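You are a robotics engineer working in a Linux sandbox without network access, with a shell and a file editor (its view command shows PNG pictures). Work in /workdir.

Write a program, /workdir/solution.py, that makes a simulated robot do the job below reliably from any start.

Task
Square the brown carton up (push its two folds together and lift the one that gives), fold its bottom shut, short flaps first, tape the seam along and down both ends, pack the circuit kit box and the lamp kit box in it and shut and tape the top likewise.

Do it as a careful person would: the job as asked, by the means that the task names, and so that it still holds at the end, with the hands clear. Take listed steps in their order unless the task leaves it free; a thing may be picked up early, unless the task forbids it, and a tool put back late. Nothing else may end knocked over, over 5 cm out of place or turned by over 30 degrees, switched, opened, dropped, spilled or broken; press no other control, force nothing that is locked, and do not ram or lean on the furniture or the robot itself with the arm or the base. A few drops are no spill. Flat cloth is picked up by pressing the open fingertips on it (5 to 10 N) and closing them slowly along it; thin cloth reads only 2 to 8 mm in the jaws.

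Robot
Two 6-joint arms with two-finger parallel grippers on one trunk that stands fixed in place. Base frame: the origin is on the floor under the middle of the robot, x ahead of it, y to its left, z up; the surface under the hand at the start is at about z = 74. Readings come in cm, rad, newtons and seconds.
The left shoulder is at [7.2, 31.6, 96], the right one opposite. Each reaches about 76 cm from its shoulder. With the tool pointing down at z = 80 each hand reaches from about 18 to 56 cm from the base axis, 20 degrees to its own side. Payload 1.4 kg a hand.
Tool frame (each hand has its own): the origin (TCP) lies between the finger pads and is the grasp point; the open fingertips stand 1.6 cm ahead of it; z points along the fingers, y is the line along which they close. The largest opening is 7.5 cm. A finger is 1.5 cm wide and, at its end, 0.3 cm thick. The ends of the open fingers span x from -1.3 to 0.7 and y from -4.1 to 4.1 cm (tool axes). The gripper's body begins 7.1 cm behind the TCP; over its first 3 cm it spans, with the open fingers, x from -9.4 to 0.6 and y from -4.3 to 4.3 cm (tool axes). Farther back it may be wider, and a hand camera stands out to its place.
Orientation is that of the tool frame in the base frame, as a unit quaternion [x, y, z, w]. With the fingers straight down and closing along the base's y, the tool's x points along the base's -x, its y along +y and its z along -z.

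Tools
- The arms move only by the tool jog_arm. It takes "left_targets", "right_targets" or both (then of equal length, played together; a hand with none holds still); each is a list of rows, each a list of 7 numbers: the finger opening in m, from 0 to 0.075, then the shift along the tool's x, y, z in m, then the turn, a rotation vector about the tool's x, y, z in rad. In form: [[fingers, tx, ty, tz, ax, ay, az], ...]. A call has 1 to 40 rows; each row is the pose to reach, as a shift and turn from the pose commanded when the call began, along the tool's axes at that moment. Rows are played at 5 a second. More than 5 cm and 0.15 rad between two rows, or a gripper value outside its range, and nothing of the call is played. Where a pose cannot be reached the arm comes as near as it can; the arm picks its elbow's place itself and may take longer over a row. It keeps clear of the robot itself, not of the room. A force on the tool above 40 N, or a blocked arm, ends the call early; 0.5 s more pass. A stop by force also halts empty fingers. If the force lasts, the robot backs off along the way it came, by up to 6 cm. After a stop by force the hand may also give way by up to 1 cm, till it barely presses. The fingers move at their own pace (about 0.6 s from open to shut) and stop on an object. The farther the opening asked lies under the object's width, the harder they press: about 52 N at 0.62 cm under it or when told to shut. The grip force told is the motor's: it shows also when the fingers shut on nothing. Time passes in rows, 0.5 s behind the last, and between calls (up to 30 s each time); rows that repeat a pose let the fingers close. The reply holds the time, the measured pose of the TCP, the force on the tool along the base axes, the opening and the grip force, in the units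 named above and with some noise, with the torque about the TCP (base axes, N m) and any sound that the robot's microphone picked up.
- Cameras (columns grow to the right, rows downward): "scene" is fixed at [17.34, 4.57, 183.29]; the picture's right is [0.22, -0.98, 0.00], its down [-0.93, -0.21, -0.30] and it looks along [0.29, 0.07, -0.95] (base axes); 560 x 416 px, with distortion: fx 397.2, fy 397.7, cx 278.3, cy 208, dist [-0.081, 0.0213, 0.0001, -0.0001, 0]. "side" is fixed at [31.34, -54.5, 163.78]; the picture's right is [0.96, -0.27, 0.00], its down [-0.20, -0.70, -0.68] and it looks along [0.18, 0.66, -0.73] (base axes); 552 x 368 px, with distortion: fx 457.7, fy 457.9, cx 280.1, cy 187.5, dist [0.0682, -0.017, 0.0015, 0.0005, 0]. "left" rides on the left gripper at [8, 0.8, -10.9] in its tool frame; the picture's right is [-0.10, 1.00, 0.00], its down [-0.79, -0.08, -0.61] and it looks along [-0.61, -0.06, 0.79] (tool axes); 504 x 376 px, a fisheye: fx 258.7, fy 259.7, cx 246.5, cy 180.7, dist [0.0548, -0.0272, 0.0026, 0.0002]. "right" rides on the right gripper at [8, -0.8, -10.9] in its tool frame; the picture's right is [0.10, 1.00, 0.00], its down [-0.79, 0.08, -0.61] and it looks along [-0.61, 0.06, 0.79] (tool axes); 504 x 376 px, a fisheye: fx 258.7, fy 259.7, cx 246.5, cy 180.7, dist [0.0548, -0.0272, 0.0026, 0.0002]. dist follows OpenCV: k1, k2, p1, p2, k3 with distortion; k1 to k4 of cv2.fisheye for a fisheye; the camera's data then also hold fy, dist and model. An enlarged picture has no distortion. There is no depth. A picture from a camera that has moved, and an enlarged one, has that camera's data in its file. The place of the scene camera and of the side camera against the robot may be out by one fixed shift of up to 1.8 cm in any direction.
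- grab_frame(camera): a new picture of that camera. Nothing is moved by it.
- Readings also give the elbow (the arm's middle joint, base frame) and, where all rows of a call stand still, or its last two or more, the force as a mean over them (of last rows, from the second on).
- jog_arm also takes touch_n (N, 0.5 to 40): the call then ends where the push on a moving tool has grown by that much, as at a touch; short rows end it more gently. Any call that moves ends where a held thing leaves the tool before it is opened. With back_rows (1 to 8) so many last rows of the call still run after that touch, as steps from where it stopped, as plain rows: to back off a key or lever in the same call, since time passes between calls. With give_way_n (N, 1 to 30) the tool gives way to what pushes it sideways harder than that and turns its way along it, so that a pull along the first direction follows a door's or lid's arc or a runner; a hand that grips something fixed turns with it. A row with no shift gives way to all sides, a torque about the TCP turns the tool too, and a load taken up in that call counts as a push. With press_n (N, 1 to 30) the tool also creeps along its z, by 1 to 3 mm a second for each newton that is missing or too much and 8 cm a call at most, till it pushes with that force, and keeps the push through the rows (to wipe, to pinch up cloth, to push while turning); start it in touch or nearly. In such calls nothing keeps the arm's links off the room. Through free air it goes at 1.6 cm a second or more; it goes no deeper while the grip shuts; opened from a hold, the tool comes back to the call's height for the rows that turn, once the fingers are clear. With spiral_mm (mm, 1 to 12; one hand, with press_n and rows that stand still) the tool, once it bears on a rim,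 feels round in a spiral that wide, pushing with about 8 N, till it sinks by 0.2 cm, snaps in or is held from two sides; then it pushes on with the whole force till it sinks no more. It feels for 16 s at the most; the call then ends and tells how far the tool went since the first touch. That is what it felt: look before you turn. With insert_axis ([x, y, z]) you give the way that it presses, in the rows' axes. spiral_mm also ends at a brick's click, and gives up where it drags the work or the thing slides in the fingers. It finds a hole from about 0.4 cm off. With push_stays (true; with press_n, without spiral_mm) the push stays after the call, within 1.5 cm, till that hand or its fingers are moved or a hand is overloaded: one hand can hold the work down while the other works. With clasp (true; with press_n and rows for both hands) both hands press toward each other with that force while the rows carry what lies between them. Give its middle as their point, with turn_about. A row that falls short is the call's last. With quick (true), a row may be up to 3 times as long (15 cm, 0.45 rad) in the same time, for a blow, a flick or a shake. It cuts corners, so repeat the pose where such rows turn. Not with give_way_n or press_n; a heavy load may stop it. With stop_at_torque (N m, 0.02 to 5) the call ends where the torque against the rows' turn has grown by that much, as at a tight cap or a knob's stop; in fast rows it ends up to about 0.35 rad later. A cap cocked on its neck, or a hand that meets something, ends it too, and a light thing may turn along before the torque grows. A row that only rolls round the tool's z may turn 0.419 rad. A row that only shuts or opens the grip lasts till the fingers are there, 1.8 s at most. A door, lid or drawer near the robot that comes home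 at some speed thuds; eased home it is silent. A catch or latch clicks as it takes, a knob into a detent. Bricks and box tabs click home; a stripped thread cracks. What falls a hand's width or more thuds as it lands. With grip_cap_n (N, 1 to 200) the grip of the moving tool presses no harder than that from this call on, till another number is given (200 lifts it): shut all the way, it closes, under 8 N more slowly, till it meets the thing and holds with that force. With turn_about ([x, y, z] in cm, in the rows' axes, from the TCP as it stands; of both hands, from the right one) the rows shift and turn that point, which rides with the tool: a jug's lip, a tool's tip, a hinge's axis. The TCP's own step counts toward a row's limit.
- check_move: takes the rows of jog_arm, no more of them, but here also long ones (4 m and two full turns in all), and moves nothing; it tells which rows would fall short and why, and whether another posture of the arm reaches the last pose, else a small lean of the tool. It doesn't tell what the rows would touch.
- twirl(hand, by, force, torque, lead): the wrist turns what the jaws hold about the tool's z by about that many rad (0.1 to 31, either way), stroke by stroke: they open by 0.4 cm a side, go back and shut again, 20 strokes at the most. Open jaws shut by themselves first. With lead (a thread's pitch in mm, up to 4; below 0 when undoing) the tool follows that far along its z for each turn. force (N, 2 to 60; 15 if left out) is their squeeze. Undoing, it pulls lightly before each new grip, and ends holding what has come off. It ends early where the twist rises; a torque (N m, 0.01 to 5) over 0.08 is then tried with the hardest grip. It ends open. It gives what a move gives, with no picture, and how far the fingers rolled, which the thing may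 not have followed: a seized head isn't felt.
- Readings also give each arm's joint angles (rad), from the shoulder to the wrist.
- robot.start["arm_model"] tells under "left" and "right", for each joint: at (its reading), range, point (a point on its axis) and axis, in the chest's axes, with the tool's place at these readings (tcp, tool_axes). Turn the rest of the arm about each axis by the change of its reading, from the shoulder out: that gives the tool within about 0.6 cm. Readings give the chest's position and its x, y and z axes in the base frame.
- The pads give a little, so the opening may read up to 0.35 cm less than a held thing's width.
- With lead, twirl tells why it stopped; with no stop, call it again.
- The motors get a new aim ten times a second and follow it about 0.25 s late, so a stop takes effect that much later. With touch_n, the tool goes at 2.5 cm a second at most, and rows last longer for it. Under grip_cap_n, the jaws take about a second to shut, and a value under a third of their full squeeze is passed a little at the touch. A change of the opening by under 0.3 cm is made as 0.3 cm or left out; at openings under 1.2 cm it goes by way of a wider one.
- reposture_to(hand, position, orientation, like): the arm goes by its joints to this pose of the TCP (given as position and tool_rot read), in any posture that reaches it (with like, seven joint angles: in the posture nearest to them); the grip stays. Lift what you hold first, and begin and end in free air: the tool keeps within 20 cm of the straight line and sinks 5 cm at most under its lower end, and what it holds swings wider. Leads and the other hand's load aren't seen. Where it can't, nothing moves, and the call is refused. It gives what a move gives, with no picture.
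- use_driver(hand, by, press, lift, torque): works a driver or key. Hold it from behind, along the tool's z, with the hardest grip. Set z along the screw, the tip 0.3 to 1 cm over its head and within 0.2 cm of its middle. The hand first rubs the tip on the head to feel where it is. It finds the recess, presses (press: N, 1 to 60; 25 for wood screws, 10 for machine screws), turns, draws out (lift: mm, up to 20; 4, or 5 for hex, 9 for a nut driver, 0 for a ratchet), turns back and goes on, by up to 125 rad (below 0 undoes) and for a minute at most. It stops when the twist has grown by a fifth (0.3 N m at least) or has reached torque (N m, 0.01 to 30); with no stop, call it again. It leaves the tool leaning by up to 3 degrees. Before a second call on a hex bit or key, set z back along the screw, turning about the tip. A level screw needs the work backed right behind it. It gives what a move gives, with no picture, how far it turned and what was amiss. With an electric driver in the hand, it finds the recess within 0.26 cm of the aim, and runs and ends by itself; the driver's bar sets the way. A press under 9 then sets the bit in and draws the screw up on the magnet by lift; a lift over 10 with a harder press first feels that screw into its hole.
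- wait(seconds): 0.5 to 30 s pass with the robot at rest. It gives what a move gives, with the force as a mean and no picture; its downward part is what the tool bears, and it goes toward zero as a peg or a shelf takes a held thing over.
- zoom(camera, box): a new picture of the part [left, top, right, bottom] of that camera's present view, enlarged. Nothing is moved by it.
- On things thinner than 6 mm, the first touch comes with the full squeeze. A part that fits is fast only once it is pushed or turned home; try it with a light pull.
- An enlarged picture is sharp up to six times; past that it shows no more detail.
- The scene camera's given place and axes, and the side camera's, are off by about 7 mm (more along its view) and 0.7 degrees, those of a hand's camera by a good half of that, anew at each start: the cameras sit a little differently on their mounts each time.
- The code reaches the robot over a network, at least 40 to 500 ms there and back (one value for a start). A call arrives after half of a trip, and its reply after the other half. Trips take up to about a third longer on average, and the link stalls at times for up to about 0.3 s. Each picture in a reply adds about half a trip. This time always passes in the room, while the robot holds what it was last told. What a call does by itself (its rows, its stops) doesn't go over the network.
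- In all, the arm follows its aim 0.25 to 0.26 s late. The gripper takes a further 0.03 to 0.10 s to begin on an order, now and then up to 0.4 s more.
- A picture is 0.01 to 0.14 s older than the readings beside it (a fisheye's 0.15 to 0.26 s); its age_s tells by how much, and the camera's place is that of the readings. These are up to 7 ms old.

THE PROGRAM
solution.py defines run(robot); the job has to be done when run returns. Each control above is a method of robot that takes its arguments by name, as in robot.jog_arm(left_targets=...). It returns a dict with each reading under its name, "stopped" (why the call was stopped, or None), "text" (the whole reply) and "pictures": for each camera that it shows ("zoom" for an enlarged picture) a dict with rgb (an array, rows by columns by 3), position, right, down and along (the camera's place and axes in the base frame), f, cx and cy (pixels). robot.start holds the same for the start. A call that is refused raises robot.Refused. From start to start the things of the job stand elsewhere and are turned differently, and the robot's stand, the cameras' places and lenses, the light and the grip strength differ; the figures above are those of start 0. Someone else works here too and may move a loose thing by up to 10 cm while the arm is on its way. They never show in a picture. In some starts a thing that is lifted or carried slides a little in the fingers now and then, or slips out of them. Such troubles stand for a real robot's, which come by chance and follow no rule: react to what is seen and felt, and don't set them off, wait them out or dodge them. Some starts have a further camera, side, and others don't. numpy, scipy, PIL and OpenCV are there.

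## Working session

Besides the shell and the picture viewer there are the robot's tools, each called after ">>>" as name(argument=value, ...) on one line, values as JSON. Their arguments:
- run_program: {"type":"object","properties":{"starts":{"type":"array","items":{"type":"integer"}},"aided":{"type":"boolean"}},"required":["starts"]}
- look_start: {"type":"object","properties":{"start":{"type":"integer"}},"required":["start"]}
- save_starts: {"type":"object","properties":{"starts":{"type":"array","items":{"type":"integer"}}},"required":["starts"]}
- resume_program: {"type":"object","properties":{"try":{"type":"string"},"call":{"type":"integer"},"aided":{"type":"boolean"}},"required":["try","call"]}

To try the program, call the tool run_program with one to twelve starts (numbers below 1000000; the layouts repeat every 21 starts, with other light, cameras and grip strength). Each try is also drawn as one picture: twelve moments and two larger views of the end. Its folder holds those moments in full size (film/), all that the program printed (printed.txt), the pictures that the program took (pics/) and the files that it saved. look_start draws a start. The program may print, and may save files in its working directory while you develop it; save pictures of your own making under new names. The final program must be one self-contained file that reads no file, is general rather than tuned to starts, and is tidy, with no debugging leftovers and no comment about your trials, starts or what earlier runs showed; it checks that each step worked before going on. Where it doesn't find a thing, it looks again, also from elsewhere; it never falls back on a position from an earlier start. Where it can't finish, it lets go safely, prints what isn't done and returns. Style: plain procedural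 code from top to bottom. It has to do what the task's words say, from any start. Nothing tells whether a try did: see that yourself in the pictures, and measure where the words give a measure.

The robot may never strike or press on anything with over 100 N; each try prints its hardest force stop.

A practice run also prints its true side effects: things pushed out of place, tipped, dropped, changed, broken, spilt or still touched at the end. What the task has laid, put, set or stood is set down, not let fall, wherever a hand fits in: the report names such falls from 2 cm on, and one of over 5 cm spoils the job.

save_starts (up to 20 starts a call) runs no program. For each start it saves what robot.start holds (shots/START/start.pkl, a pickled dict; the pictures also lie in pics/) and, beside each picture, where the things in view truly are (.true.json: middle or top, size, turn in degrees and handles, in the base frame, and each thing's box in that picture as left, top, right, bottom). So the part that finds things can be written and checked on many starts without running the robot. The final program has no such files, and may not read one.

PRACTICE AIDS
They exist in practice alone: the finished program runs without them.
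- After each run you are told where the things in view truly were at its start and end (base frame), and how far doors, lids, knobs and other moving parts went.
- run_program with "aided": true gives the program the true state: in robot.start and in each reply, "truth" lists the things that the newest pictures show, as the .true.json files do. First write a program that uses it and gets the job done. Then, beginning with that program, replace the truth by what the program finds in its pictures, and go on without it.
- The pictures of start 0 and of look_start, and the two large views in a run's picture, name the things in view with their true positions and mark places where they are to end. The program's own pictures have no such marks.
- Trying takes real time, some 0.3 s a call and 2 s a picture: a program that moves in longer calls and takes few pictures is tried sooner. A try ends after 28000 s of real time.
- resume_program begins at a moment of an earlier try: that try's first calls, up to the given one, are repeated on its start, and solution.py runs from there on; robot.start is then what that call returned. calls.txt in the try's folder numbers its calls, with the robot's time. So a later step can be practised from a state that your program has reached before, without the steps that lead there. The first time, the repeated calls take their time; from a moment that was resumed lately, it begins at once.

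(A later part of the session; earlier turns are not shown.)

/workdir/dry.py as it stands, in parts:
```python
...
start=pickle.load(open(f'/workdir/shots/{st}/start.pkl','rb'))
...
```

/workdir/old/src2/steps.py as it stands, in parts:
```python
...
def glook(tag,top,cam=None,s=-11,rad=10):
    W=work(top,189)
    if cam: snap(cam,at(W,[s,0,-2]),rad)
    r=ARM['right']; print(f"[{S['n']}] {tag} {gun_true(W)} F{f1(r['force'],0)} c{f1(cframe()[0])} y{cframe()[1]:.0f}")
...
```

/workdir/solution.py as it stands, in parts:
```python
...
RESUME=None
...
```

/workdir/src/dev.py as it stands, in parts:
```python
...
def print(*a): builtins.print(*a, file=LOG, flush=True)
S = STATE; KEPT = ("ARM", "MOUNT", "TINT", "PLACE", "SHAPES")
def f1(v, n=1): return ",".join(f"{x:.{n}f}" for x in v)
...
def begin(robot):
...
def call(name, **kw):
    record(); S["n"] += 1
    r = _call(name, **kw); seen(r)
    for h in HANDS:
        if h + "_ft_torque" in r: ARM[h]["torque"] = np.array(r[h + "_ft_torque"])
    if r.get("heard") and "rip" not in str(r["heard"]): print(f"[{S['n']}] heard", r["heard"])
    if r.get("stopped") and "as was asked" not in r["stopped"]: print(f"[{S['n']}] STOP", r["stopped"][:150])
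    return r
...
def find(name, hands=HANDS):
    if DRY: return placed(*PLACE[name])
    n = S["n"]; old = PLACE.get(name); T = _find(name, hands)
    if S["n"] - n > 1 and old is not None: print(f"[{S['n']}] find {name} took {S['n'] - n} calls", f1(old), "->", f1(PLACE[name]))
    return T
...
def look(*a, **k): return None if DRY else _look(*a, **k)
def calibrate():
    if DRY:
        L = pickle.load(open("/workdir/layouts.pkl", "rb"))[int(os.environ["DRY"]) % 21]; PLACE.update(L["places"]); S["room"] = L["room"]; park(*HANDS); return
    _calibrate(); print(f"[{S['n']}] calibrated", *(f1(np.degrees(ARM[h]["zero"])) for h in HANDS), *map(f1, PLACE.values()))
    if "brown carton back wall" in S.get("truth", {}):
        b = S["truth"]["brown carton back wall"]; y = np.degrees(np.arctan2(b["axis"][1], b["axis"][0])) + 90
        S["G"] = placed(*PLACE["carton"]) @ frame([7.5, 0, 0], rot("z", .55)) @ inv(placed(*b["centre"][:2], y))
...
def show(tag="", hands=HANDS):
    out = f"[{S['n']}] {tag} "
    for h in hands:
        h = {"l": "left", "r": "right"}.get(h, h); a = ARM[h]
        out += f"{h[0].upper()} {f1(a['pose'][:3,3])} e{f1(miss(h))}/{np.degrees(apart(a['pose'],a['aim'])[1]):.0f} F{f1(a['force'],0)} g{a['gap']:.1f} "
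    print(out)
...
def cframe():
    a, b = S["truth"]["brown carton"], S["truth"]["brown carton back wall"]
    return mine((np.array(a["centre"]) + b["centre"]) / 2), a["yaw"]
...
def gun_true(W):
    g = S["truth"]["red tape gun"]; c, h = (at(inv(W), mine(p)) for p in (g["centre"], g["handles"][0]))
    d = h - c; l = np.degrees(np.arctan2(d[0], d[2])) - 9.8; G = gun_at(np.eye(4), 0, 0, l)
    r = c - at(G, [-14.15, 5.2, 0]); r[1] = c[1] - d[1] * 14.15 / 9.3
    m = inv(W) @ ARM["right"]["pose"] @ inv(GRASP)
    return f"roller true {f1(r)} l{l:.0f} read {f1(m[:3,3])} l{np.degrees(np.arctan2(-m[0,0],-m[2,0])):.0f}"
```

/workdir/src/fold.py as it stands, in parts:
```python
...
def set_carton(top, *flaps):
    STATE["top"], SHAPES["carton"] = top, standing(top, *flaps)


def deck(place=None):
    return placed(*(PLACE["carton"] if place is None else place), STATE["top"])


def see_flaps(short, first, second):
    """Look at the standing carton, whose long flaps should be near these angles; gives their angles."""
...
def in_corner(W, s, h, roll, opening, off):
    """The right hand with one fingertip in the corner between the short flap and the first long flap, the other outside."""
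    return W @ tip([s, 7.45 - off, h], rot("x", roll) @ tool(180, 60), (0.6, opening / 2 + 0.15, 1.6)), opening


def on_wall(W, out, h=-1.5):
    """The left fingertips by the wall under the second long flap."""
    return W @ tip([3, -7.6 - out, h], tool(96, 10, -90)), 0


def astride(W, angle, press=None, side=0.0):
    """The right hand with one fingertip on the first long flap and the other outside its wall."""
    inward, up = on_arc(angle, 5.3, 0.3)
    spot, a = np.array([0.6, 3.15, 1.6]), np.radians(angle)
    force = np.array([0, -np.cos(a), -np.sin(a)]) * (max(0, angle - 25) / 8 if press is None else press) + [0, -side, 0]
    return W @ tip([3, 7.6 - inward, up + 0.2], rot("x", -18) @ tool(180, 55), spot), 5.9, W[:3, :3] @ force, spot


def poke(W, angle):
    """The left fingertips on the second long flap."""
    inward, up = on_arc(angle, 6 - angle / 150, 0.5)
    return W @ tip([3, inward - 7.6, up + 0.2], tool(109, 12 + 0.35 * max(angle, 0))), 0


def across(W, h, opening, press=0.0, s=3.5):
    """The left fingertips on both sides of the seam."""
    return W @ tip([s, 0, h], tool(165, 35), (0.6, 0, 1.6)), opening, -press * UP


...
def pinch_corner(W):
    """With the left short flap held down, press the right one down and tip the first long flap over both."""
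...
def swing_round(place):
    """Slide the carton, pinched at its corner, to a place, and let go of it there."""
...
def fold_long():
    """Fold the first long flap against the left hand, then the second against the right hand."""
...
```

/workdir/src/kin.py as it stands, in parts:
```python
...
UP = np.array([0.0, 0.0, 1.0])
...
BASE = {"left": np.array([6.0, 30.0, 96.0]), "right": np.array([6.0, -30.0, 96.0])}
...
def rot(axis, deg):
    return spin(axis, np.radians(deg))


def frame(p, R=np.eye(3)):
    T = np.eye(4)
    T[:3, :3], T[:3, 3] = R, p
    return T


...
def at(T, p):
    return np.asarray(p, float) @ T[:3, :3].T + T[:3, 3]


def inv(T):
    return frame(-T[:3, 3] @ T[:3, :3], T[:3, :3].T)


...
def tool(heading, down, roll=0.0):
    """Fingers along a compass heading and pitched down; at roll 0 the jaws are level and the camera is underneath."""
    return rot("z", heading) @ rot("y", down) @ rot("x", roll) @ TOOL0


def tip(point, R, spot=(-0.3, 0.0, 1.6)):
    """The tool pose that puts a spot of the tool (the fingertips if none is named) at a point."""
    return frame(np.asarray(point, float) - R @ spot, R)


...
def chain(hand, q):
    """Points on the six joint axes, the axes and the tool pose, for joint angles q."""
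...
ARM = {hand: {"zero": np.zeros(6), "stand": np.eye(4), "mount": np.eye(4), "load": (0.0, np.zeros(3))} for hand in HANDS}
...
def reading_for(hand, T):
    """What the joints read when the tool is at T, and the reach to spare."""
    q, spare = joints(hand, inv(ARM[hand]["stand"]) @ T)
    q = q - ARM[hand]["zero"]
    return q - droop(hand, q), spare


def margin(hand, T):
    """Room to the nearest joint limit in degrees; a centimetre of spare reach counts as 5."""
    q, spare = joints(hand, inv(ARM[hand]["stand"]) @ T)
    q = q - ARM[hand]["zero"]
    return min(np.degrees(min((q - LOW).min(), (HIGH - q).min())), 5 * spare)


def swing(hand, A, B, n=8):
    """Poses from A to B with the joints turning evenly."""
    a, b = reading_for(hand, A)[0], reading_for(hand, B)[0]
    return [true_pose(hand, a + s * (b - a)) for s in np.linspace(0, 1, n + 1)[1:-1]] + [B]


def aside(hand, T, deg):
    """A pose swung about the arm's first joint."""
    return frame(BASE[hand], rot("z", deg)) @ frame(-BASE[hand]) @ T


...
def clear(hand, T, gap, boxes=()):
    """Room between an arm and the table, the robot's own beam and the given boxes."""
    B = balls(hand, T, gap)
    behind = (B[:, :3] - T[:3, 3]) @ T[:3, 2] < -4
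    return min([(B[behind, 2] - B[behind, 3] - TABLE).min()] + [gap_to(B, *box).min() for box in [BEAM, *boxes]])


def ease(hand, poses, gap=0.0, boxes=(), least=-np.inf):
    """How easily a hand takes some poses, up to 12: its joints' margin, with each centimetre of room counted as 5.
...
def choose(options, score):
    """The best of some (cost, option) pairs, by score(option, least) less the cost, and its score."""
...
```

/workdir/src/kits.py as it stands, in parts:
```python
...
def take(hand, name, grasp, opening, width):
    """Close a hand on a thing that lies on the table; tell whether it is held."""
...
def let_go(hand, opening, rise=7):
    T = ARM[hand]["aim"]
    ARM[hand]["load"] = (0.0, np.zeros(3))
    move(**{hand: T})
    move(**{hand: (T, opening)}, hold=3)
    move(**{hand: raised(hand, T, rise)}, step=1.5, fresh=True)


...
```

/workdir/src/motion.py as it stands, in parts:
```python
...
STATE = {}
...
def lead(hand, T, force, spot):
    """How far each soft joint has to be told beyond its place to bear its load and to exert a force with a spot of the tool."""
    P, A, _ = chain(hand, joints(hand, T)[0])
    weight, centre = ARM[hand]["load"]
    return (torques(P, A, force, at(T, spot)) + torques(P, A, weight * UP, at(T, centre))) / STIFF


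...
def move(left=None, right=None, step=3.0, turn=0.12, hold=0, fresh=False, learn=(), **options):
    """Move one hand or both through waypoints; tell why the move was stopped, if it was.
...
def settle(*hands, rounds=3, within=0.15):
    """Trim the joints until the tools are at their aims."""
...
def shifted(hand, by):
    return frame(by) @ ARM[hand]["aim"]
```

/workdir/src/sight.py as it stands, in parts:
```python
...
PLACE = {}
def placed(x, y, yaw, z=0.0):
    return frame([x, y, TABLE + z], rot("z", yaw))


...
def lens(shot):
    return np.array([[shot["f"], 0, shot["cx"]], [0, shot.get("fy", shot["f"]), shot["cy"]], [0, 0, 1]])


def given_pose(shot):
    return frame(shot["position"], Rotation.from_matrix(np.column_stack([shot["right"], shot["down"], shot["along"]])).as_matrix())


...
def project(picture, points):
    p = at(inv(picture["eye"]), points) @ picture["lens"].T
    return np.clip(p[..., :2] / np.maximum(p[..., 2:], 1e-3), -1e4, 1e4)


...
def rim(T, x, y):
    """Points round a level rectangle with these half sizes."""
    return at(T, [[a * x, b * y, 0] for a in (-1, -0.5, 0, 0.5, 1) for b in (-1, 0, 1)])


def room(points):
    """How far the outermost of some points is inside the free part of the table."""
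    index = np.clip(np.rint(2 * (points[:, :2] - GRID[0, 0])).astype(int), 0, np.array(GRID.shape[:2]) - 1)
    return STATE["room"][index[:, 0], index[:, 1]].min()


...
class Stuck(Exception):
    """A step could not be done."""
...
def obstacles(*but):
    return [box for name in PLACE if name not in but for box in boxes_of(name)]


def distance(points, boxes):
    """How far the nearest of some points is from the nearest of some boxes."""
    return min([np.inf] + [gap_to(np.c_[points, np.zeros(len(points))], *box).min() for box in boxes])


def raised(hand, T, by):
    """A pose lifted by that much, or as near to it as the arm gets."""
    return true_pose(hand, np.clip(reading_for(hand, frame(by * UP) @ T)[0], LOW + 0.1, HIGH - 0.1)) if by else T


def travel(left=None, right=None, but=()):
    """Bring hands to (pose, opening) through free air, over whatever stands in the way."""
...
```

```bash
cd /workdir
for n in 055 057 058 059 060; do d=$(ls -d runs/${n}_*); echo "--- $d"; awk '/^def run\(robot\):/{c++} c==1' $d/solution.py | grep -v "^RESUME\|^_run" | cut -c1-230 | head -32; cut -c1-140 $d/log.txt | head -24; done 2>/dev/null | head -170
```

```text
--- runs/055_start2
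def run(robot):
    begin(robot); W=work(91.9,189); V = W @ frame([-0.3, 0.8, 0.7]); top=91.9
    def go(s,h,l,fs,fh,tag,**k):
        move(right=rolling(V,s,h,l,fs,fh),step=.4,turn=.05,hold=1,**k); glook(tag,top)
    move(left=(ARM['left']['aim'],None,-22*UP),hold=1)
    go(12.2,-1,56,-10,0,'press')
    go(12.2,-1,56,-14,0,'press')
    for h in (-2,-3,-4,-5,-6,-7):
        go(12.2,h,56,-14,-2,'down')
    move(right=[rolling(V,15,-6.5,56),rolling(V,16,-6.5,54)],step=.5,hold=1); glook('off',top,'scene',11)
    go(12.3,-6.5,52,-8,0,'back')
    for l in (46,40):
        go(12.3,-6.5,l,-8,0,'tilt')
    T = gun_at(V, 12, 4, 46) @ GRASP
    move(right=[rolling(V, 14, -5, 42), rolling(V, 13.5, 2, 46), T], step=1, fresh=True)
    move(right=swing("right", T, aside("right", T, -25), 3)); glook('off',top,'scene',11)

[173] heard rip
[173] press roller true 12.3,-0.3,-1.3 l55 read 11.5,0.7,-0.4 l56 F-9,2,-5 c43.8,-9.8,86.6 y-169
[174] press roller true 11.9,-0.4,-0.9 l57 read 11.1,1.0,-0.1 l58 F-11,1,-5 c44.1,-9.8,86.6 y-169
[175] down roller true 12.0,-0.3,-1.5 l57 read 11.2,0.9,-0.7 l58 F-8,1,-1 c44.1,-9.8,86.6 y-169
[176] heard rip
[176] down roller true 12.0,-0.4,-2.3 l58 read 11.2,0.7,-1.6 l58 F-9,-2,-0 c44.1,-9.8,86.6 y-168
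[177] down roller true 12.0,-0.6,-3.7 l57 read 11.2,0.7,-2.9 l58 F-10,2,-7 c44.1,-9.8,86.6 y-168
[178] heard rip
[178] down roller true 12.0,-0.7,-4.3 l58 read 11.3,0.7,-3.6 l58 F-9,-0,0 c44.1,-9.8,86.6 y-168
[179] down roller true 12.1,-0.7,-5.2 l57 read 11.3,0.6,-4.4 l58 F-7,0,-0 c44.1,-9.8,86.6 y-168
[180] down roller true 12.1,-0.7,-5.2 l57 read 11.2,0.6,-4.3 l58 F-7,1,0 c44.1,-9.8,86.6 y-168
[182] off roller true 12.0,-0.2,-4.7 l60 read 11.5,0.9,-3.9 l60 F0,6,-4 c44.6,-9.8,86.6 y-168
[183] back roller true 12.6,0.0,-4.7 l54 read 10.8,0.9,-2.7 l59 F-5,-4,-4 c47.4,-9.1,86.6 y-169
[184] heard rip
[184] tilt roller true 12.5,-0.2,-3.9 l50 read 10.6,0.4,-1.9 l55 F-12,2,-6 c47.4,-9.1,86.6 y-169
[185] tilt roller true 12.5,-0.6,-3.5 l46 read 10.5,0.4,-1.7 l51 F-8,-2,-7 c47.4,-9.1,86.6 y-169
!! [185] right margin 3.9 clear 9.9 [ -5. -23. 132.  84.  77.  29.]
[186] heard snap
!! [186] right margin 2.4 clear 17.8 [-26. -21. 125.  85.  77.  32.]
[188] off roller true 10.0,16.1,6.8 l53 read 9.6,14.9,8.0 l54 F1,-2,-2 c47.4,-9.1,86.6 y-169
--- runs/057_start2
def run(robot):
    begin(robot); W=work(91.9,189); V = W @ frame([-0.8, 0.8, 1.0]); top=91.9; R=W[:3,:3]
    def go(s,h,l,fs,fh,tag,**k):
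        move(right=rolling(V,s,h,l,fs,fh),step=.4,turn=.05,hold=1,**k); glook(tag,top)
    T = gun_at(V, -14, 1, 32) @ GRASP
    move(right=swing("right", ARM["right"]["aim"], aside("right", T, -18)) + swing("right", aside("right", T, -18), T, 3) + [rolling(V, -14, -2, 28)], hold=1)
    go(-12.3,-2,26,5,0,'wall',learn=HANDS)
    D=frame(R@[2.5,0,0]); V=D@V
    move(left=across(D@W,.4,4.8,10),right=rolling(V,-12.3,-2,24,8,0),step=.4,hold=1); glook('slid',top); parts()
    W=work(91.9,189); V = W @ frame([-0.8, 0.8, 1.0])
    move(left=across(W,.4,4.8,22)[:2]+(R@[-5,0,-22],),right=rolling(V,-13.5,-2,22),step=.4,hold=1)
    go(-13.3,-3.3,17,0,0,'low',learn=HANDS)
    go(-12.3,-3.3,17,6,0,'wall',learn=HANDS)
    go(-12.3,-3.3,17,12,0,'press')
    for h,l in ((-2.3,18),(-1.3,20),(-.3,23),(.5,24)):
        go(-12.3,h,l,12,2,'up')
    go(-11.4,1.6,26,0,0,'over',learn=HANDS)
    go(-10,1.2,27,0,-4,'over',learn=HANDS)
    go(-8,1.2,28,0,-7,'press',learn=HANDS); parts()
    snap('side',at(W,[-11,0,-2]),9); snap('scene',at(W,[-11,0,-2]),9)
    move(left=[shifted("left", R @ [3, -2, 2.5]), shifted("left", R @ [6, -14, 6])], fresh=True)
    move(left=swing("left", ARM["left"]["aim"], tip(at(W, [2, -20, 10]), tool(-60, 45)), 3))
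    go(0,1.2,40,0,-7,'top',learn=HANDS)
    peek('left',at(W,[-11,0,-2]),[R@d for d in ([-1,-1,.3],[-1,-1,.6],[-.7,-1,.3],[-1,-.6,.6])],boxes=[(W@frame([0,0,-9]),np.array([11,7.5,9])),thing('carton leaflet') if 'carton leaflet' in S['truth'] else (frame([80,14,85]),np.a

[150] wall roller true -12.9,0.8,-2.9 l26 read -13.2,0.8,-1.6 l25 F14,-1,-2 c43.5,-9.2,86.6 y-170
[151] slid roller true -12.6,0.7,-3.1 l19 read -13.1,0.8,-1.6 l17 F13,-2,-3 c38.8,-9.8,86.6 y-169
     c 38.8,-9.8,86.6 y-169 t90 wall 88 88 bottom(lrfb) 90 90 90 90 top(lrfb) - 0 1 1
!! [152] right margin 1.7 clear 21.7 [ 6. 49. 45. 86. 72. 71.]
[153] low roller true -13.5,0.5,-3.5 l18 read -14.5,0.6,-2.1 l18 F-11,2,-7 c38.8,-9.8,86.6 y-169
!! [153] right margin 2.2 clear 21.9 [ 6. 49. 46. 85. 72. 71.]
[154] wall roller true -12.7,0.4,-4.0 l18 read -13.1,0.5,-2.6 l17 F15,-1,-3 c38.7,-9.8,86.7 y-169
!! [154] right margin 4.2 clear 22.5 [ 6. 46. 52. 83. 72. 70.]
[155] heard rip
[155] press roller true -12.6,0.5,-4.2 l17 read -13.0,0.4,-2.7 l15 F12,-2,-2 c38.1,-9.9,86.6 y-169
!! [155] right margin 3.9 clear 22.6 [ 6. 44. 52. 84. 72. 70.]
[156] heard rip
[156] up roller true -12.7,0.5,-2.7 l18 read -13.0,0.5,-1.3 l15 F-4,3,-6 c38.1,-9.9,86.6 y-169
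!! [156] right margin 4.5 clear 22.9 [ 6. 44. 52. 83. 72. 70.]
[157] up roller true -12.6,0.3,-2.2 l19 read -12.9,0.5,-0.8 l17 F14,-2,-3 c37.9,-9.9,86.8 y-169
!! [157] right margin 6.6 clear 23.5 [ 6. 41. 56. 81. 73. 70.]
[158] up roller true -12.3,0.4,-1.3 l20 read -12.7,0.6,0.1 l18 F14,-0,-3 c37.3,-9.9,87.1 y-169
[159] heard rip
[159] up roller true -12.4,0.4,-0.5 l22 read -12.6,0.5,0.9 l19 F14,-1,-2 c37.2,-9.9,87.1 y-169
[160] over roller true -12.2,0.8,1.9 l30 read -12.8,1.3,3.1 l29 F8,-1,-2 c37.6,-9.9,86.6 y-168
[161] over roller true -12.2,1.6,0.5 l30 read -12.5,1.9,1.6 l29 F8,-2,-1 c37.6,-9.9,86.6 y-168
[162] press roller true -11.9,1.7,0.6 l35 read -11.8,2.0,1.5 l33 F9,-1,0 c37.6,-9.9,86.6 y-168
     c 37.6,-9.9,86.6 y-168 t90 wall 88 88 bottom(lrfb) 90 90 90 90 top(lrfb) - 0 1 1
[167] top roller true -11.9,1.5,0.6 l43 read -11.8,2.1,1.5 l41 F4,1,-2 c28.1,-10.5,86.6 y-171
--- runs/058_start2
def run(robot):
    begin(robot); W=work(91.9,189)
    W2=frame([45,-6,91.9],rot("z",189))
    a=clasp(W,90,-45,7)
    move(**{h:[(T,a[h][1]) for T in swing(h,ARM[h]['aim'],frame(UP*4)@a[h][0])] for h in HANDS},fresh=True)
    for A,z0,top,z1 in ((W,85.6,91.5,85.2),(W2,85.2,88.5,80.3)):
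        move(**both([clasp(A,z0,-45,3),clasp(A,z0,-45,1)]),hold=1,fresh=True); settle(*HANDS,rounds=2,within=.3); tell('ready')
        move(**both([clasp(A,z0,-45,0),clasp(A,z0,-45,0,9)]),step=.6,hold=2); tell('clasped')
        move(**both([clasp(A,top,-45,0,9),clasp(W2,top,-45,0,9)]),step=1,hold=1); tell('up')
        move(**both([clasp(W2,top,r,0,9) for r in (-20,0,20,45)]),turn=.08,hold=1,learn=HANDS); tell('turned'); snap('scene',[45,-6,86],24)
        move(**both([clasp(W2,z1+1,45,0,9)]),step=1,hold=1,learn=HANDS); tell('low')
        move(**both([clasp(W2,z1-.3,45,0,9)]),step=.4,hold=1,learn=HANDS); tell('down')
        move(**both([clasp(W2,z1-.3,45,0,0),clasp(W2,z1,45,3)]),step=.6,hold=1); tell('free')
    move(**both([clasp(W2,88,20,7),clasp(W2,96,0,9)]),fresh=True); snap('scene',[45,-6,86],24); parts()

[189] ready L 42.2,0.9,86.0 e0.2,-0.1,0.1/0 F-6,2,2 g6.0 R 44.9,-19.2,86.2 e0.0,-0.0,0.0/0 F4,-0,-1 g0.0 
      [42.4, -1.6, 86.6] -169.0 90 [81.6, 91.7] [45.1, -16.7, 86.6]
[190] clasped L 42.2,-0.0,85.9 e-0.1,-0.0,-0.0/0 F-8,11,2 g6.0 R 44.9,-18.3,86.2 e0.2,-0.1,0.0/1 F3,-11,-2 g0.0 
      [42.3, -1.6, 86.6] -168.0 90 [81.6, 91.7] [45.1, -16.7, 86.6]
[191] up L 43.9,3.2,91.6 e0.1,0.0,-0.1/1 F-10,7,-1 g6.0 R 45.8,-15.2,92.2 e0.1,-0.1,0.2/1 F1,-10,1 g0.0 
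      [43.0, 1.4, 90.8] -170.0 89 [79.1, 102.5] [46.0, -13.7, 91.5]
[192] turned L 43.3,3.2,91.6 e-0.0,0.1,-0.2/2 F-1,8,2 g6.0 R 45.8,-15.1,92.0 e0.1,-0.0,-0.0/0 F-2,-7,-1 g0.0 
      [42.1, 1.5, 85.7] -2.0 91 [74.3, 97.0] [44.9, -13.6, 85.8]
[194] low L 43.1,3.0,86.3 e-0.2,-0.1,-0.2/0 F-1,9,4 g6.0 R 45.5,-15.2,86.8 e-0.1,-0.2,0.1/1 F2,-7,3 g0.0 
      [42.3, 1.4, 85.4] -85.0 91 [74.4, 96.4] [45.2, -13.7, 85.4]
[195] down L 43.4,2.9,86.2 e0.2,-0.2,1.0/2 F-9,14,8 g6.0 R 46.3,-15.2,85.9 e0.6,-0.2,0.5/2 F1,-12,6 g0.0 
      [42.7, 1.2, 85.4] -79.0 91 [74.4, 96.3] [45.8, -13.8, 85.3]
[196] free L 43.4,6.3,85.7 e0.6,0.3,0.2/2 F2,-2,-4 g6.0 R 46.3,-18.3,85.7 e0.2,-0.3,-0.1/1 F-5,2,1 g0.0 
      [42.8, 1.3, 85.4] -79.0 91 [74.4, 96.4] [45.8, -13.8, 85.3]
[199] ready L 43.7,4.4,85.5 e0.0,0.2,0.0/0 F-3,2,1 g6.0 R 46.0,-16.0,85.7 e0.2,-0.0,0.0/0 F1,0,-2 g0.0 
      [42.8, 1.3, 85.4] -79.0 91 [74.4, 96.4] [45.8, -13.8, 85.3]
[200] clasped L 43.7,3.3,85.7 e-0.1,0.1,0.3/1 F-3,12,2 g6.0 R 45.6,-15.0,85.6 e-0.1,-0.0,-0.1/0 F7,-12,-3 g0.0 
      [42.8, 1.5, 85.4] -84.0 91 [74.4, 96.4] [44.8, -13.7, 85.4]
[201] up L 43.6,3.3,88.5 e-0.2,0.0,-0.3/1 F-3,8,-4 g6.0 R 46.0,-15.0,89.0 e0.4,0.1,-0.0/2 F2,-9,-4 g0.0 
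      [42.6, 1.4, 88.0] 99.0 89 [77.1, 99.0] [45.2, -13.7, 88.7]
[202] turned L 43.2,3.2,88.8 e-0.1,0.0,0.0/2 F-0,10,3 g6.0 R 45.6,-15.1,89.0 e-0.0,-0.1,-0.1/0 F-0,-8,-1 g0.0 
      [42.9, 1.6, 85.4] -122.0 91 [74.4, 96.5] [45.8, -13.5, 85.5]
[204] low L 43.2,3.2,81.5 e-0.1,0.0,-0.1/1 F-5,11,5 g6.0 R 45.5,-15.1,82.1 e-0.2,-0.1,0.3/1 F1,-8,4 g0.0 
      [42.3, 1.4, 85.4] -80.0 91 [74.4, 96.4] [45.2, -13.7, 85.3]
--- runs/059_start2
def run(robot):
    begin(robot); W=work(91.9,189)
    F=20; W2=frame([45,-6,91.9],rot("z",189))
    a=clasp(W,90,-45,7)
    move(**{h:[(T,a[h][1]) for T in swing(h,ARM[h]['aim'],frame(UP*4)@a[h][0])] for h in HANDS},fresh=True)
    for A,z0,top,z1 in ((W,85.6,91.5,85.2),(W2,85.2,88.5,80.3)):
        move(**both([clasp(A,z0,-45,3),clasp(A,z0,-45,1)]),hold=1,fresh=True); settle(*HANDS,rounds=2,within=.3); tell('ready')
        move(**both([clasp(A,z0,-45,0),clasp(A,z0,-45,0,F)]),step=.6,hold=2); tell('clasped')
        move(**both([clasp(A,top,-45,0,F),clasp(W2,top,-45,0,F)]),step=1,hold=1); tell('up'); call('wait',seconds=3); tell('waited')
        move(**both([clasp(W2,top,r,0,F) for r in (-20,0,20,45)]),turn=.08,hold=1,learn=HANDS); tell('turned')
        move(**both([clasp(W2,z1+1,45,0,F)]),step=1,hold=1,learn=HANDS); tell('low')
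        move(**both([clasp(W2,z1-.3,45,0,F)]),step=.4,hold=1,learn=HANDS); tell('down')
        move(**both([clasp(W2,z1-.3,45,0,0),clasp(W2,z1,45,3)]),step=.6,hold=1); tell('free')
    move(**both([clasp(W2,88,20,7),clasp(W2,96,0,9)]),fresh=True); snap('scene',[45,-6,86],24); parts()

[189] ready L 42.3,0.9,86.0 e0.2,-0.1,0.1/0 F-6,1,2 g6.0 R 44.8,-19.2,86.1 e-0.1,-0.0,-0.1/0 F5,-0,-1 g0.0 
      [42.4, -1.6, 86.6] -169.0 90 [81.6, 91.7] [45.1, -16.7, 86.6]
[190] clasped L 42.1,-0.2,86.0 e-0.1,-0.2,0.1/1 F-9,19,2 g6.0 R 44.8,-18.1,86.3 e0.1,0.1,0.2/1 F3,-18,-3 g0.0 
      [42.4, -1.6, 86.6] -168.0 90 [81.6, 91.7] [45.1, -16.8, 86.7]
[191] up L 43.7,3.0,91.9 e-0.1,-0.2,0.1/1 F-12,16,-0 g6.0 R 45.3,-15.0,91.9 e-0.4,0.0,-0.2/1 F5,-19,-1 g0.0 
      [43.0, 1.3, 90.4] -168.0 91 [78.5, 102.4] [45.2, -13.9, 90.5]
[192] waited L 43.6,3.0,91.9 e-0.2,-0.2,0.1/0 F-13,16,0 g6.0 R 45.4,-15.0,92.0 e-0.2,0.1,-0.1/1 F5,-19,-1 g0.0 
      [42.9, 1.4, 90.4] -169.0 90 [78.4, 102.3] [45.4, -13.8, 90.6]
[193] turned L 43.4,3.3,91.0 e0.1,0.2,-0.8/3 F0,17,1 g6.0 R 45.6,-14.5,92.4 e-0.0,0.6,0.3/2 F-0,-15,0 g0.0 
      [44.3, 1.5, 85.3] 88.0 85 [74.3, 96.4] [45.8, -13.7, 87.1]
[194] low L 43.4,3.2,86.8 e0.1,0.1,0.3/1 F-1,19,3 g6.0 R 46.0,-14.5,87.5 e0.4,0.6,0.8/3 F2,-20,4 g0.0 
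      [43.4, 1.9, 85.4] -79.0 91 [74.4, 96.4] [46.4, -13.1, 85.3]
[195] down L 43.7,3.0,86.6 e0.4,-0.2,1.4/4 F-9,26,11 g6.0 R 46.7,-14.5,86.5 e1.0,0.5,1.0/3 F3,-24,13 g0.0 
      [43.7, 1.7, 85.3] -77.0 91 [74.4, 96.3] [47.2, -13.3, 85.3]
[196] free L 43.3,6.3,85.8 e0.5,0.2,0.3/2 F2,-3,-4 g6.0 R 46.0,-18.3,85.0 e-0.2,-0.3,-0.8/4 F-5,1,0 g0.0 
      [43.7, 1.8, 85.4] -78.0 91 [74.4, 96.4] [47.0, -13.3, 85.3]
[198] ready L 43.6,4.2,85.6 e-0.0,0.0,0.1/0 F-1,1,1 g6.0 R 45.9,-16.1,85.6 e0.1,-0.1,-0.1/1 F5,-1,-2 g0.0 
      [43.7, 1.8, 85.4] -78.0 91 [74.4, 96.4] [47.0, -13.3, 85.3]
[199] clasped L 43.1,3.0,85.7 e-0.7,-0.2,0.2/3 F-2,22,0 g6.0 R 45.7,-14.7,85.8 e0.0,0.3,0.1/1 F2,-22,0 g0.0 
      [44.5, 1.8, 85.4] -80.0 91 [74.4, 96.4] [47.2, -13.4, 85.5]
[200] up L 42.9,2.9,88.3 e-0.9,-0.3,-0.5/3 F-8,17,-6 g6.0 R 46.5,-14.6,89.5 e0.9,0.5,0.5/3 F6,-18,-2 g0.0 
      [42.9, 1.3, 86.1] 24.0 85 [74.3, 98.0] [47.4, -13.3, 87.8]
[201] waited L 42.9,2.9,88.4 e-1.0,-0.3,-0.4/3 F-6,17,-6 g6.0 R 46.5,-14.5,89.5 e0.9,0.5,0.5/3 F8,-19,-2 g0.0 
      [42.8, 1.3, 86.2] 24.0 85 [74.3, 98.0] [47.4, -13.2, 87.9]
--- runs/060_start2
def run(robot):
```

```bash
cd /workdir; cat > t2.py <<'P'
exec(open('/workdir/s1.py').read())
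from scipy.optimize import minimize
def G(W,s,h,lean,skew=0): return W@frame([s,0,h],rot("x",skew)@rot("y",lean)@[[0,-1,0],[0,0,1],[-1,0,0]])
def m(W,g,s,h,lean,f,skew=0,detail=False):
    T=G(W,s,h,lean,skew)@g; ARM['right']['load']=(4.4,at(inv(g),[-11.5,4.5,0]))
    q,spare=reading_for('right',T); q2=q+lead('right',T,W[:3,0]*f,inv(g)[:3,3]); S_=chain('right',q2)[2]
    v=(margin('right',T),margin('right',S_),5*(clear('right',S_,2.2)-2.5))
    if detail: print('   ',s,h,lean,f1(v),np.degrees(q).round(),np.degrees(q2).round())
    return min(v)
def score(v,top,slide,skew,detail=False,y=-10,along=-18.5):
    x,yaw,p,k1,k2=v; k1,k2=np.clip([k1,k2],-skew,skew); W=placed(x,y,yaw,top); W2=W@frame([-slide,0,0]); g=frame([along,3.6,0],tool(0,p))
    return min(m(W,g,-13.4,-4.2,17,0,k1,detail),m(W,g,-12.5,-4.2,17,12,k1,detail),m(W,g,-12.5,3,24,0,0,detail),m(W2,g,13.4,1.5,52,0,0,detail),m(W2,g,12.5,-1,55,-12,0,detail),m(W2,g,12.5,-5,55,-12,k2,detail),m(W2,g,12.5,-5,41,-8,k2,detail))
for top in (17.8,10.7):
  for slide,skew in ((0,0),(0,12),(4,0),(7,0)):
    r=min((minimize(lambda v:-score(v,top,slide,skew),[x,185,p,0.1,0.1],method='Nelder-Mead',options=dict(initial_simplex=np.array([x,185,p,0,0])+np.vstack([np.zeros(5),np.diag([2,5,5,5,5])]),xatol=.1,fatol=.05)) for x,p in ((43,60),(46,72))),key=lambda r:r.fun)
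    print(top,slide,skew,round(-r.fun,1),f1(r.x))
    if skew==0 and slide==0: score(r.x,top,slide,skew,True)
P
python3 t2.py
```

```text
17.8 0 0 12.5 37.7,188.9,55.6,-31.9,-24.1
    -13.4 -4.2 17 22.9,23.8,113.6 [ 7. 35. 66. 65. 56. 87.] [ 7. 34. 65. 64. 59. 87.]
    -12.5 -4.2 17 24.2,12.5,115.4 [ 7. 32. 69. 63. 56. 87.] [ 8. 32. 70. 75. 60. 92.]
    -12.5 3 24 20.7,22.1,122.1 [ 7. 24. 67. 67. 56. 87.] [ 7. 24. 67. 66. 59. 87.]
    13.4 1.5 52 12.5,13.9,56.7 [ -9. -65. 144.  75.  67.  60.] [ -9. -65. 144.  74.  70.  60.]
    12.5 -1 55 17.5,17.4,48.0 [ -9. -70. 152.  68.  68.  61.] [-10. -70. 152.  58.  70.  57.]
    12.5 -5 55 12.5,12.6,28.2 [ -9. -75. 162.  63.  68.  61.] [-10. -75. 161.  53.  70.  57.]
    12.5 -5 41 21.9,22.6,42.1 [  0. -56. 152.  54.  61.  76.] [ -0. -56. 152.  45.  62.  73.]
17.8 0 12 14.2 42.7,184.6,53.2,-22.6,13.2
17.8 4 0 10.8 42.2,186.6,70.7,-21.0,10.0
17.8 7 0 12.6 42.9,184.6,69.9,-7.2,1.5
10.7 0 0 7.1 40.3,198.5,30.6,-4.1,17.2
    -13.4 -4.2 17 15.8,15.5,105.5 [13. 43. 54. 68. 32. 84.] [13. 43. 54. 67. 34. 84.]
    -12.5 -4.2 17 19.7,7.1,107.8 [13. 40. 59. 67. 32. 84.] [14. 40. 59. 81. 34. 87.]
    -12.5 3 24 20.5,22.1,117.6 [13. 29. 62. 67. 33. 84.] [13. 29. 62. 66. 35. 84.]
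    13.4 1.5 52 7.1,7.4,36.2 [-31. -57. 150.  81.  58.  29.] [-31. -57. 149.  80.  61.  29.]
    12.5 -1 55 13.5,16.9,27.2 [-32. -59. 158.  74.  60.  27.] [-32. -59. 158.  67.  70.  25.]
    12.5 -5 55 7.1,7.8,7.6 [-32. -58. 167.  65.  60.  27.] [-32. -59. 167.  58.  70.  25.]
    12.5 -5 41 18.1,19.0,28.8 [ -6. -50. 156.  49.  44.  64.] [ -6. -51. 156.  40.  48.  62.]
10.7 0 12 6.3 40.7,197.7,49.5,5.3,10.9
10.7 4 0 9.4 42.8,191.1,63.9,0.4,-1.4
10.7 7 0 12.1 42.4,190.7,64.6,-2.3,-3.6
```

```bash
cd /workdir; cat > t2.py <<'P'
exec(open('/workdir/s1.py').read())
def G(W,s,h,lean): return W@frame([s,0,h],rot("y",lean)@[[0,-1,0],[0,0,1],[-1,0,0]])
def m(W,g,s,h,lean,f,least):
    T=G(W,s,h,lean)@g
    a=margin('right',T)
    if a<least: return a
    ARM['right']['load']=(4.4,at(inv(g),[-11.5,4.5,0]))
    q2=reading_for('right',T)[0]+lead('right',T,W[:3,0]*f,inv(g)[:3,3]); S_=chain('right',q2)[2]
    return min(a,margin('right',S_)+3,5*(clear('right',S_,2.2)-2.5) if s>0 else 99)
def score(W,g,least):
    v=99
    for p in ((-13.4,-4.2,17,0),(13.4,1.5,52,0),(12.5,-5,55,-12),(-12.5,-4.2,17,12),(12.5,-1,55,-12),(12.5,-5,41,-8)):
        v=min(v,m(W,g,*p,least))
        if v<least: break
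    return v
for top in (17.8,10.7):
  for b in (30,15):
   for r in (36,38,40,42,44,46):
    best=(-99,)
    for d in range(-44,4,4):
      for p in range(30,90,6):
        for al in (-18.5,-22):
          x,y=6+r*np.cos(np.radians(b)),-30+r*np.sin(np.radians(b))
          v=score(placed(x,y,180+b+d,top),frame([al,3.6,0],tool(0,p)),best[0])
          if v>best[0]: best=(v,x,y,180+b+d,p,al)
    print(top,'bearing',b,'r',r,f1(best))
P
time OMP_NUM_THREADS=1 python3 t2.py
```

```text
17.8 bearing 30 r 36 2.9,37.2,-12.0,182.0,78.0,-22.0
17.8 bearing 30 r 38 9.4,38.9,-11.0,186.0,60.0,-18.5
17.8 bearing 30 r 40 10.6,40.6,-10.0,186.0,66.0,-22.0
17.8 bearing 30 r 42 7.8,42.4,-9.0,186.0,48.0,-18.5
17.8 bearing 30 r 44 5.4,44.1,-8.0,182.0,60.0,-22.0
17.8 bearing 30 r 46 4.0,45.8,-7.0,182.0,66.0,-22.0
17.8 bearing 15 r 36 2.9,40.8,-20.7,167.0,78.0,-22.0
17.8 bearing 15 r 38 9.4,42.7,-20.2,171.0,60.0,-18.5
17.8 bearing 15 r 40 10.6,44.6,-19.6,171.0,66.0,-22.0
17.8 bearing 15 r 42 7.8,46.6,-19.1,171.0,48.0,-18.5
17.8 bearing 15 r 44 5.4,48.5,-18.6,167.0,60.0,-22.0
17.8 bearing 15 r 46 4.0,50.4,-18.1,167.0,66.0,-22.0
10.7 bearing 30 r 36 -6.4,37.2,-12.0,186.0,48.0,-18.5
10.7 bearing 30 r 38 1.4,38.9,-11.0,190.0,42.0,-18.5
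10.7 bearing 30 r 40 6.7,40.6,-10.0,198.0,36.0,-18.5
10.7 bearing 30 r 42 5.5,42.4,-9.0,194.0,48.0,-22.0
10.7 bearing 30 r 44 2.0,44.1,-8.0,190.0,72.0,-22.0
10.7 bearing 30 r 46 0.4,45.8,-7.0,186.0,36.0,-22.0
10.7 bearing 15 r 36 -6.4,40.8,-20.7,171.0,48.0,-18.5
10.7 bearing 15 r 38 1.4,42.7,-20.2,175.0,42.0,-18.5
10.7 bearing 15 r 40 6.5,44.6,-19.6,183.0,30.0,-18.5
10.7 bearing 15 r 42 5.5,46.6,-19.1,179.0,48.0,-22.0
10.7 bearing 15 r 44 2.6,48.5,-18.6,175.0,72.0,-18.5
10.7 bearing 15 r 46 0.4,50.4,-18.1,171.0,36.0,-22.0
real	0m8.880s
user	0m8.783s
sys	0m0.084s
```

```bash
cd /workdir; echo "kin.py motion.py sight.py dev.py kits.py square.py fold.py tape.py steps.py" > src/ORDER
python3 - <<'P'
s=open('src/fold.py').read()
s=s.replace('''    """The left fingertips by the wall under the second long flap."""
    return W @ tip([3, -7.6 - out, h], tool(96, 10, -90)), 0''','''    """The open left fingertips by the wall under the second long flap."""
    return W @ tip([3, -7.7 - out, h], tool(90, 25), (-1.0, 0, 1.6)), 7''')
open('src/fold.py','w').write(s)
s=open('src/dev.py').read()
s=s.replace('inv(GRASP)','inv(STATE["grasp"])')
s+='''def glook(tag, cam=None, s=-11, rad=10):
    if DRY: return
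    W = deck(); look("scene", at(W, [0, 0, 3]), 26)
    if cam: look2(cam, at(W, [s, 0, -2]), rad)
    c, y = cframe(); V = placed(*c[:2], y, S["top"]); V = V if V[:3, 0] @ W[:3, 0] > 0 else V @ frame([0, 0, 0], rot("z", 180))
    print(f"[{S['n']}] {tag} {gun_true(V)} F{f1(ARM['right']['force'] @ W[:3, :3], 0)} dc{f1(at(inv(W), c)[:2])} z{c[2]:.1f} y{y:.0f}", S["heard"][S.get("told", 0):]); S["told"] = len(S["heard"])
def look2(cam, P, rad):
    if DRY: return
    w = S.setdefault("side", {k: v for k, v in S["robot"].start.get("pictures", {}).get("side", pickle.load(open("/workdir/shots/2/start.pkl", "rb"))["pictures"]["side"] if DRY else SIDE0).items() if k != "rgb"})
    m = project({"eye": given_pose(w), "lens": lens(w)}, P); h = w["f"] * rad / np.linalg.norm(np.subtract(P, w["position"]))
    call("zoom", camera="side", box=[int(v) for v in np.r_[m - h, m + h]])
SIDE0 = dict(position=[31.34, -54.5, 163.78], right=[0.96, -0.27, 0], down=[-0.20, -0.70, -0.68], along=[0.18, 0.66, -0.73], f=457.7, cx=280.1, cy=187.5)
'''
s=s.replace('''    m = inv(W) @ ARM["right"]["pose"]''','''    m = inv(deck()) @ ARM["right"]["pose"]''')
open('src/dev.py','w').write(s)
P
cat > src/tape.py <<'P'


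# ---------------------------------------------------------------- taping

GUN = "tape gun"
GUN_PLANE = frame(2.9 * UP)
GUN_WEIGHT = 4.4


def gun_grasp(pitch):
    return frame([-19, 3.6, 0], tool(0, pitch))


def gun_at(W, s, h, lean):
    """The gun with its roller at a place by the seam and its handle leaning toward the robot."""
    return W @ frame([s, 0, h], rot("y", lean) @ [[0, -1, 0], [0, 0, 1], [-1, 0, 0]])


def rolling(W, s, h, lean, along=0.0, up=0.0):
    return gun_at(W, s, h, lean) @ STATE["grasp"], None, W[:3, :3] @ [along, 0, up], inv(STATE["grasp"])[:3, 3]


def roller(W):
    return at(inv(W) @ ARM["right"]["pose"], inv(STATE["grasp"])[:3, 3])


def on_tape(W, h, press=0.0):
    """The left fingertips on the far half of the seam."""
    return W @ tip([-4, 0, h], tool(121, 42, -90)), 0, -press * UP


def gun_ease(W, pitch, least=-np.inf):
    """How easily the right hand, holding the gun at that pitch, takes it up and follows the seam."""
    grasp, worst = gun_grasp(pitch), 12.0
    for s, h, lean, push in ((-13.4, -4.2, 17, 0), (13.4, 1.5, 52, 0), (12.5, -5, 55, -12), (-12.5, -4.2, 17, 12), (12.5, -5, 41, -8)):
        T = gun_at(W, s, h, lean) @ grasp
        worst = min(worst, margin("right", T))
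        if worst > least and push:
            sent = chain("right", reading_for("right", T)[0] + lead("right", T, push * W[:3, 0], inv(grasp)[:3, 3]))[2]
            worst = min(worst, margin("right", sent) + 3, 5 * clear("right", sent, 2.2) - 12)
        if worst <= least:
            return worst
    return min(worst, ease("right", [placed(*PLACE[GUN], z) @ grasp for z in (2.9, 10)], 5, [], least) + 2)


def taping_place():
    """Where the carton is best shut and taped: the seam has to lie at the right reach and slant for the right arm."""
    others = obstacles("carton", *STATE["packed"])

    def score(option, least):
        W = deck(option[:3])
        foot = placed(*option[:3], 2)
        worst = min(3 * room(rim(foot @ frame([-2, 0, 0]), 9.2, 5)), 4 * distance(rim(foot, 11.2, 7.7), others))
        if worst > least:
            worst = min(worst, gun_ease(W, option[3], least))
        if worst > least:
            worst = min(worst, 2 + ease("left", [on_wall(W, 0)[0], poke(W, -25)[0], poke(W, 88)[0], across(W, 7, 7)[0], across(W, 0, 5)[0], on_tape(W, 4)[0]], 3, others, least - 2))
        if worst > least:
            worst = min(worst, ease("right", [in_corner(W, 6, 0, 54, 0, 0.3)[0], astride(W, 0)[0], astride(W, 90)[0]], 3, others, least))
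        return worst

    options = []
    for reach, bearing, slant, pitch in itertools.product(range(38, 47), range(4, 54, 4), range(-32, -7, 4), range(36, 73, 6)):
        x, y, _ = BASE["right"] + rot("z", bearing)[:, 0] * reach
        options.append((abs(bearing - 30) / 16 + abs(reach - 41) / 4 + abs(slant + 20) / 16 + abs(pitch - 56) / 30, (x, y, bearing + slant - 180, pitch)))
    option, worst = choose(options, score)
    print("tape at", f1(option), "margin", round(worst, 1)) #D
    return np.array(option[:3])


def hold_shut():
    """Bring the left fingertips down on both long flaps and press them flat."""
    W = deck()
    travel(left=across(W, 8, 7.5)[:2])
    move(left=across(W, 6, 7.5), hold=1, learn=["left"])
    move(left=[across(W, 3.8, 7.5), across(W, 2.2, 5.6, 8), across(W, 0.2, 4.8, 14)], step=0.8, hold=2)
    settle("left", rounds=1)
    show("held", "l") #D


def take_gun():
    for _ in range(4):
        find(GUN, ["right"])
        pitch, worst = choose([(abs(p - 56) / 20, p) for p in range(33, 76, 3)], lambda p, least: gun_ease(deck(), p, least))
        print("gun pitch", pitch, "margin", round(worst, 1)) #D
        STATE["grasp"] = gun_grasp(pitch)
        if take("right", GUN, GUN_PLANE @ STATE["grasp"], 5, 2.2):
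            ARM["right"]["load"] = (GUN_WEIGHT, at(inv(STATE["grasp"]), [-11.5, 4.5, 0]))
            move(right=raised("right", ARM["right"]["aim"], 12), step=1.5, hold=1, fresh=True)
            return
    raise Stuck("the tape gun could not be taken up")


def return_gun():
    P = placed(*PLACE[GUN]) @ GUN_PLANE @ STATE["grasp"]
    move(right=swing("right", ARM["right"]["aim"], raised("right", P, 14)) + [frame(2.5 * UP) @ P], hold=1, fresh=True)
    settle("right", rounds=2)
    move(right=frame(-0.2 * UP) @ P, step=0.5, hold=1)
    let_go("right", 5, 12)
    STATE.update(busy=None, width=0) #D


def roll_to(W, *way, hold=1, learn=("right",)):
    return move(right=rolling(W, *way), step=0.5, turn=0.05, hold=hold, learn=learn)


def reach_past(W, *way):
    """Draw the roller on, against the pull of the tape, until it has come as far along the seam as it should."""
    for _ in range(4):
        roll_to(W, *way)
        if roller(W)[0] > way[0] - 0.5:
            break


def tape():
    """Lay one strip up the far wall, along the seam and down the near wall, and cut it."""
    W = deck()
    R = W[:3, :3]
    above = rolling(W, -14.5, 3, 30)[0]
    beside = aside("right", above, -18)
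    move(right=swing("right", ARM["right"]["aim"], beside) + swing("right", beside, above, 3) + [rolling(W, -14.5, -2, 22)], hold=1)
    move(left=across(W, 0.2, 4.8, 24), right=rolling(W, -13.6, -4.2, 17), step=0.5, hold=1, learn=["right"])
    settle("right", rounds=2, within=0.3)
    glook("ready", "side") #D
    roll_to(W, -12.4, -4.2, 17, 6, learn=())
    glook("wall") #D
    roll_to(W, -12.4, -4.2, 17, 12, learn=())
    glook("press") #D
    for h, lean in ((-2.8, 18), (-1.4, 20), (0, 23)):
        roll_to(W, -12.4, h, lean, 11, 2, learn=())
        glook("up") #D
    roll_to(W, -12.4, 3, 25, learn=())
    glook("high") #D
    reach_past(W, -10, 2.6, 27)
    glook("over") #D
    roll_to(W, -9.5, 1.2, 28, 0, -10)
    glook("land") #D
    roll_to(W, -8, 1.2, 28, 0, -10)
    glook("press", "side") #D
    move(left=[shifted("left", R @ [3, -2, 2.5]), shifted("left", R @ [6, -14, 6])], fresh=True)
    move(left=swing("left", ARM["left"]["aim"], frame(R @ [3, -16, 8]) @ on_tape(W, 0)[0], 3))
    for s, lean in ((-3, 36), (2, 42), (7, 45)):
        roll_to(W, s, 1.2, lean, 0, -10)
        glook("top") #D
    move(left=[on_tape(W, 4), on_tape(W, 1)], hold=1)
    move(left=on_tape(W, 0, 22), step=0.6, hold=1, learn=["left"])
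    glook("held"); show("", "l") #D
    roll_to(W, 10.3, 1.2, 48, 0, -8)
    glook("edge") #D
    reach_past(W, 13.2, 1.2, 52)
    glook("corner") #D
    roll_to(W, 13, -1, 55)
    glook("corner") #D
    roll_to(W, 12.4, -1, 55, -12, learn=())
    glook("wall") #D
    for h in (-3, -5):
        roll_to(W, 12.4, h, 55, -12, -2)
        glook("down") #D
    heard = len(STATE["heard"])
    for lean in (47, 41, 35):
        roll_to(W, 12.4, -5, lean, -8)
        glook("tilt") #D
        if "snap" in STATE["heard"][heard:]:
            break
    above = rolling(W, 12, 5, 46)[0]
    move(right=[rolling(W, 14, -4, 42), rolling(W, 13.5, 2, 46), above], step=1, fresh=True)
    move(right=swing("right", above, aside("right", above, -25), 3))
    move(left=[shifted("left", 4 * UP), shifted("left", R @ [0, -14, 8])], fresh=True)
P
cat > e49.py <<'P'
def run(robot):
    begin(robot); S["packed"]=[]; set_carton(17.8,70,0,0)
    if DRY and not RESUME: calibrate(); PLACE["carton"]=np.array([43,-2,-95.]); pinch_corner(deck())
    swing_round(taping_place()); see_flaps(70,27,0)
    fold_long(); see_flaps(70,46,46)
    hold_shut(); see_flaps(90,90,90)
    take_gun(); tape(); return_gun(); see_flaps(90,90,90)
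P
time ./mk.sh e49.py runs/074_start2 109
```

```text
tape at 43.1,-10.3,-176.0,54.0 margin 6.6
gun pitch 54 margin 6.6
dry ok, calls to 170
real	0m5.583s
user	0m5.367s
sys	0m0.237s
```

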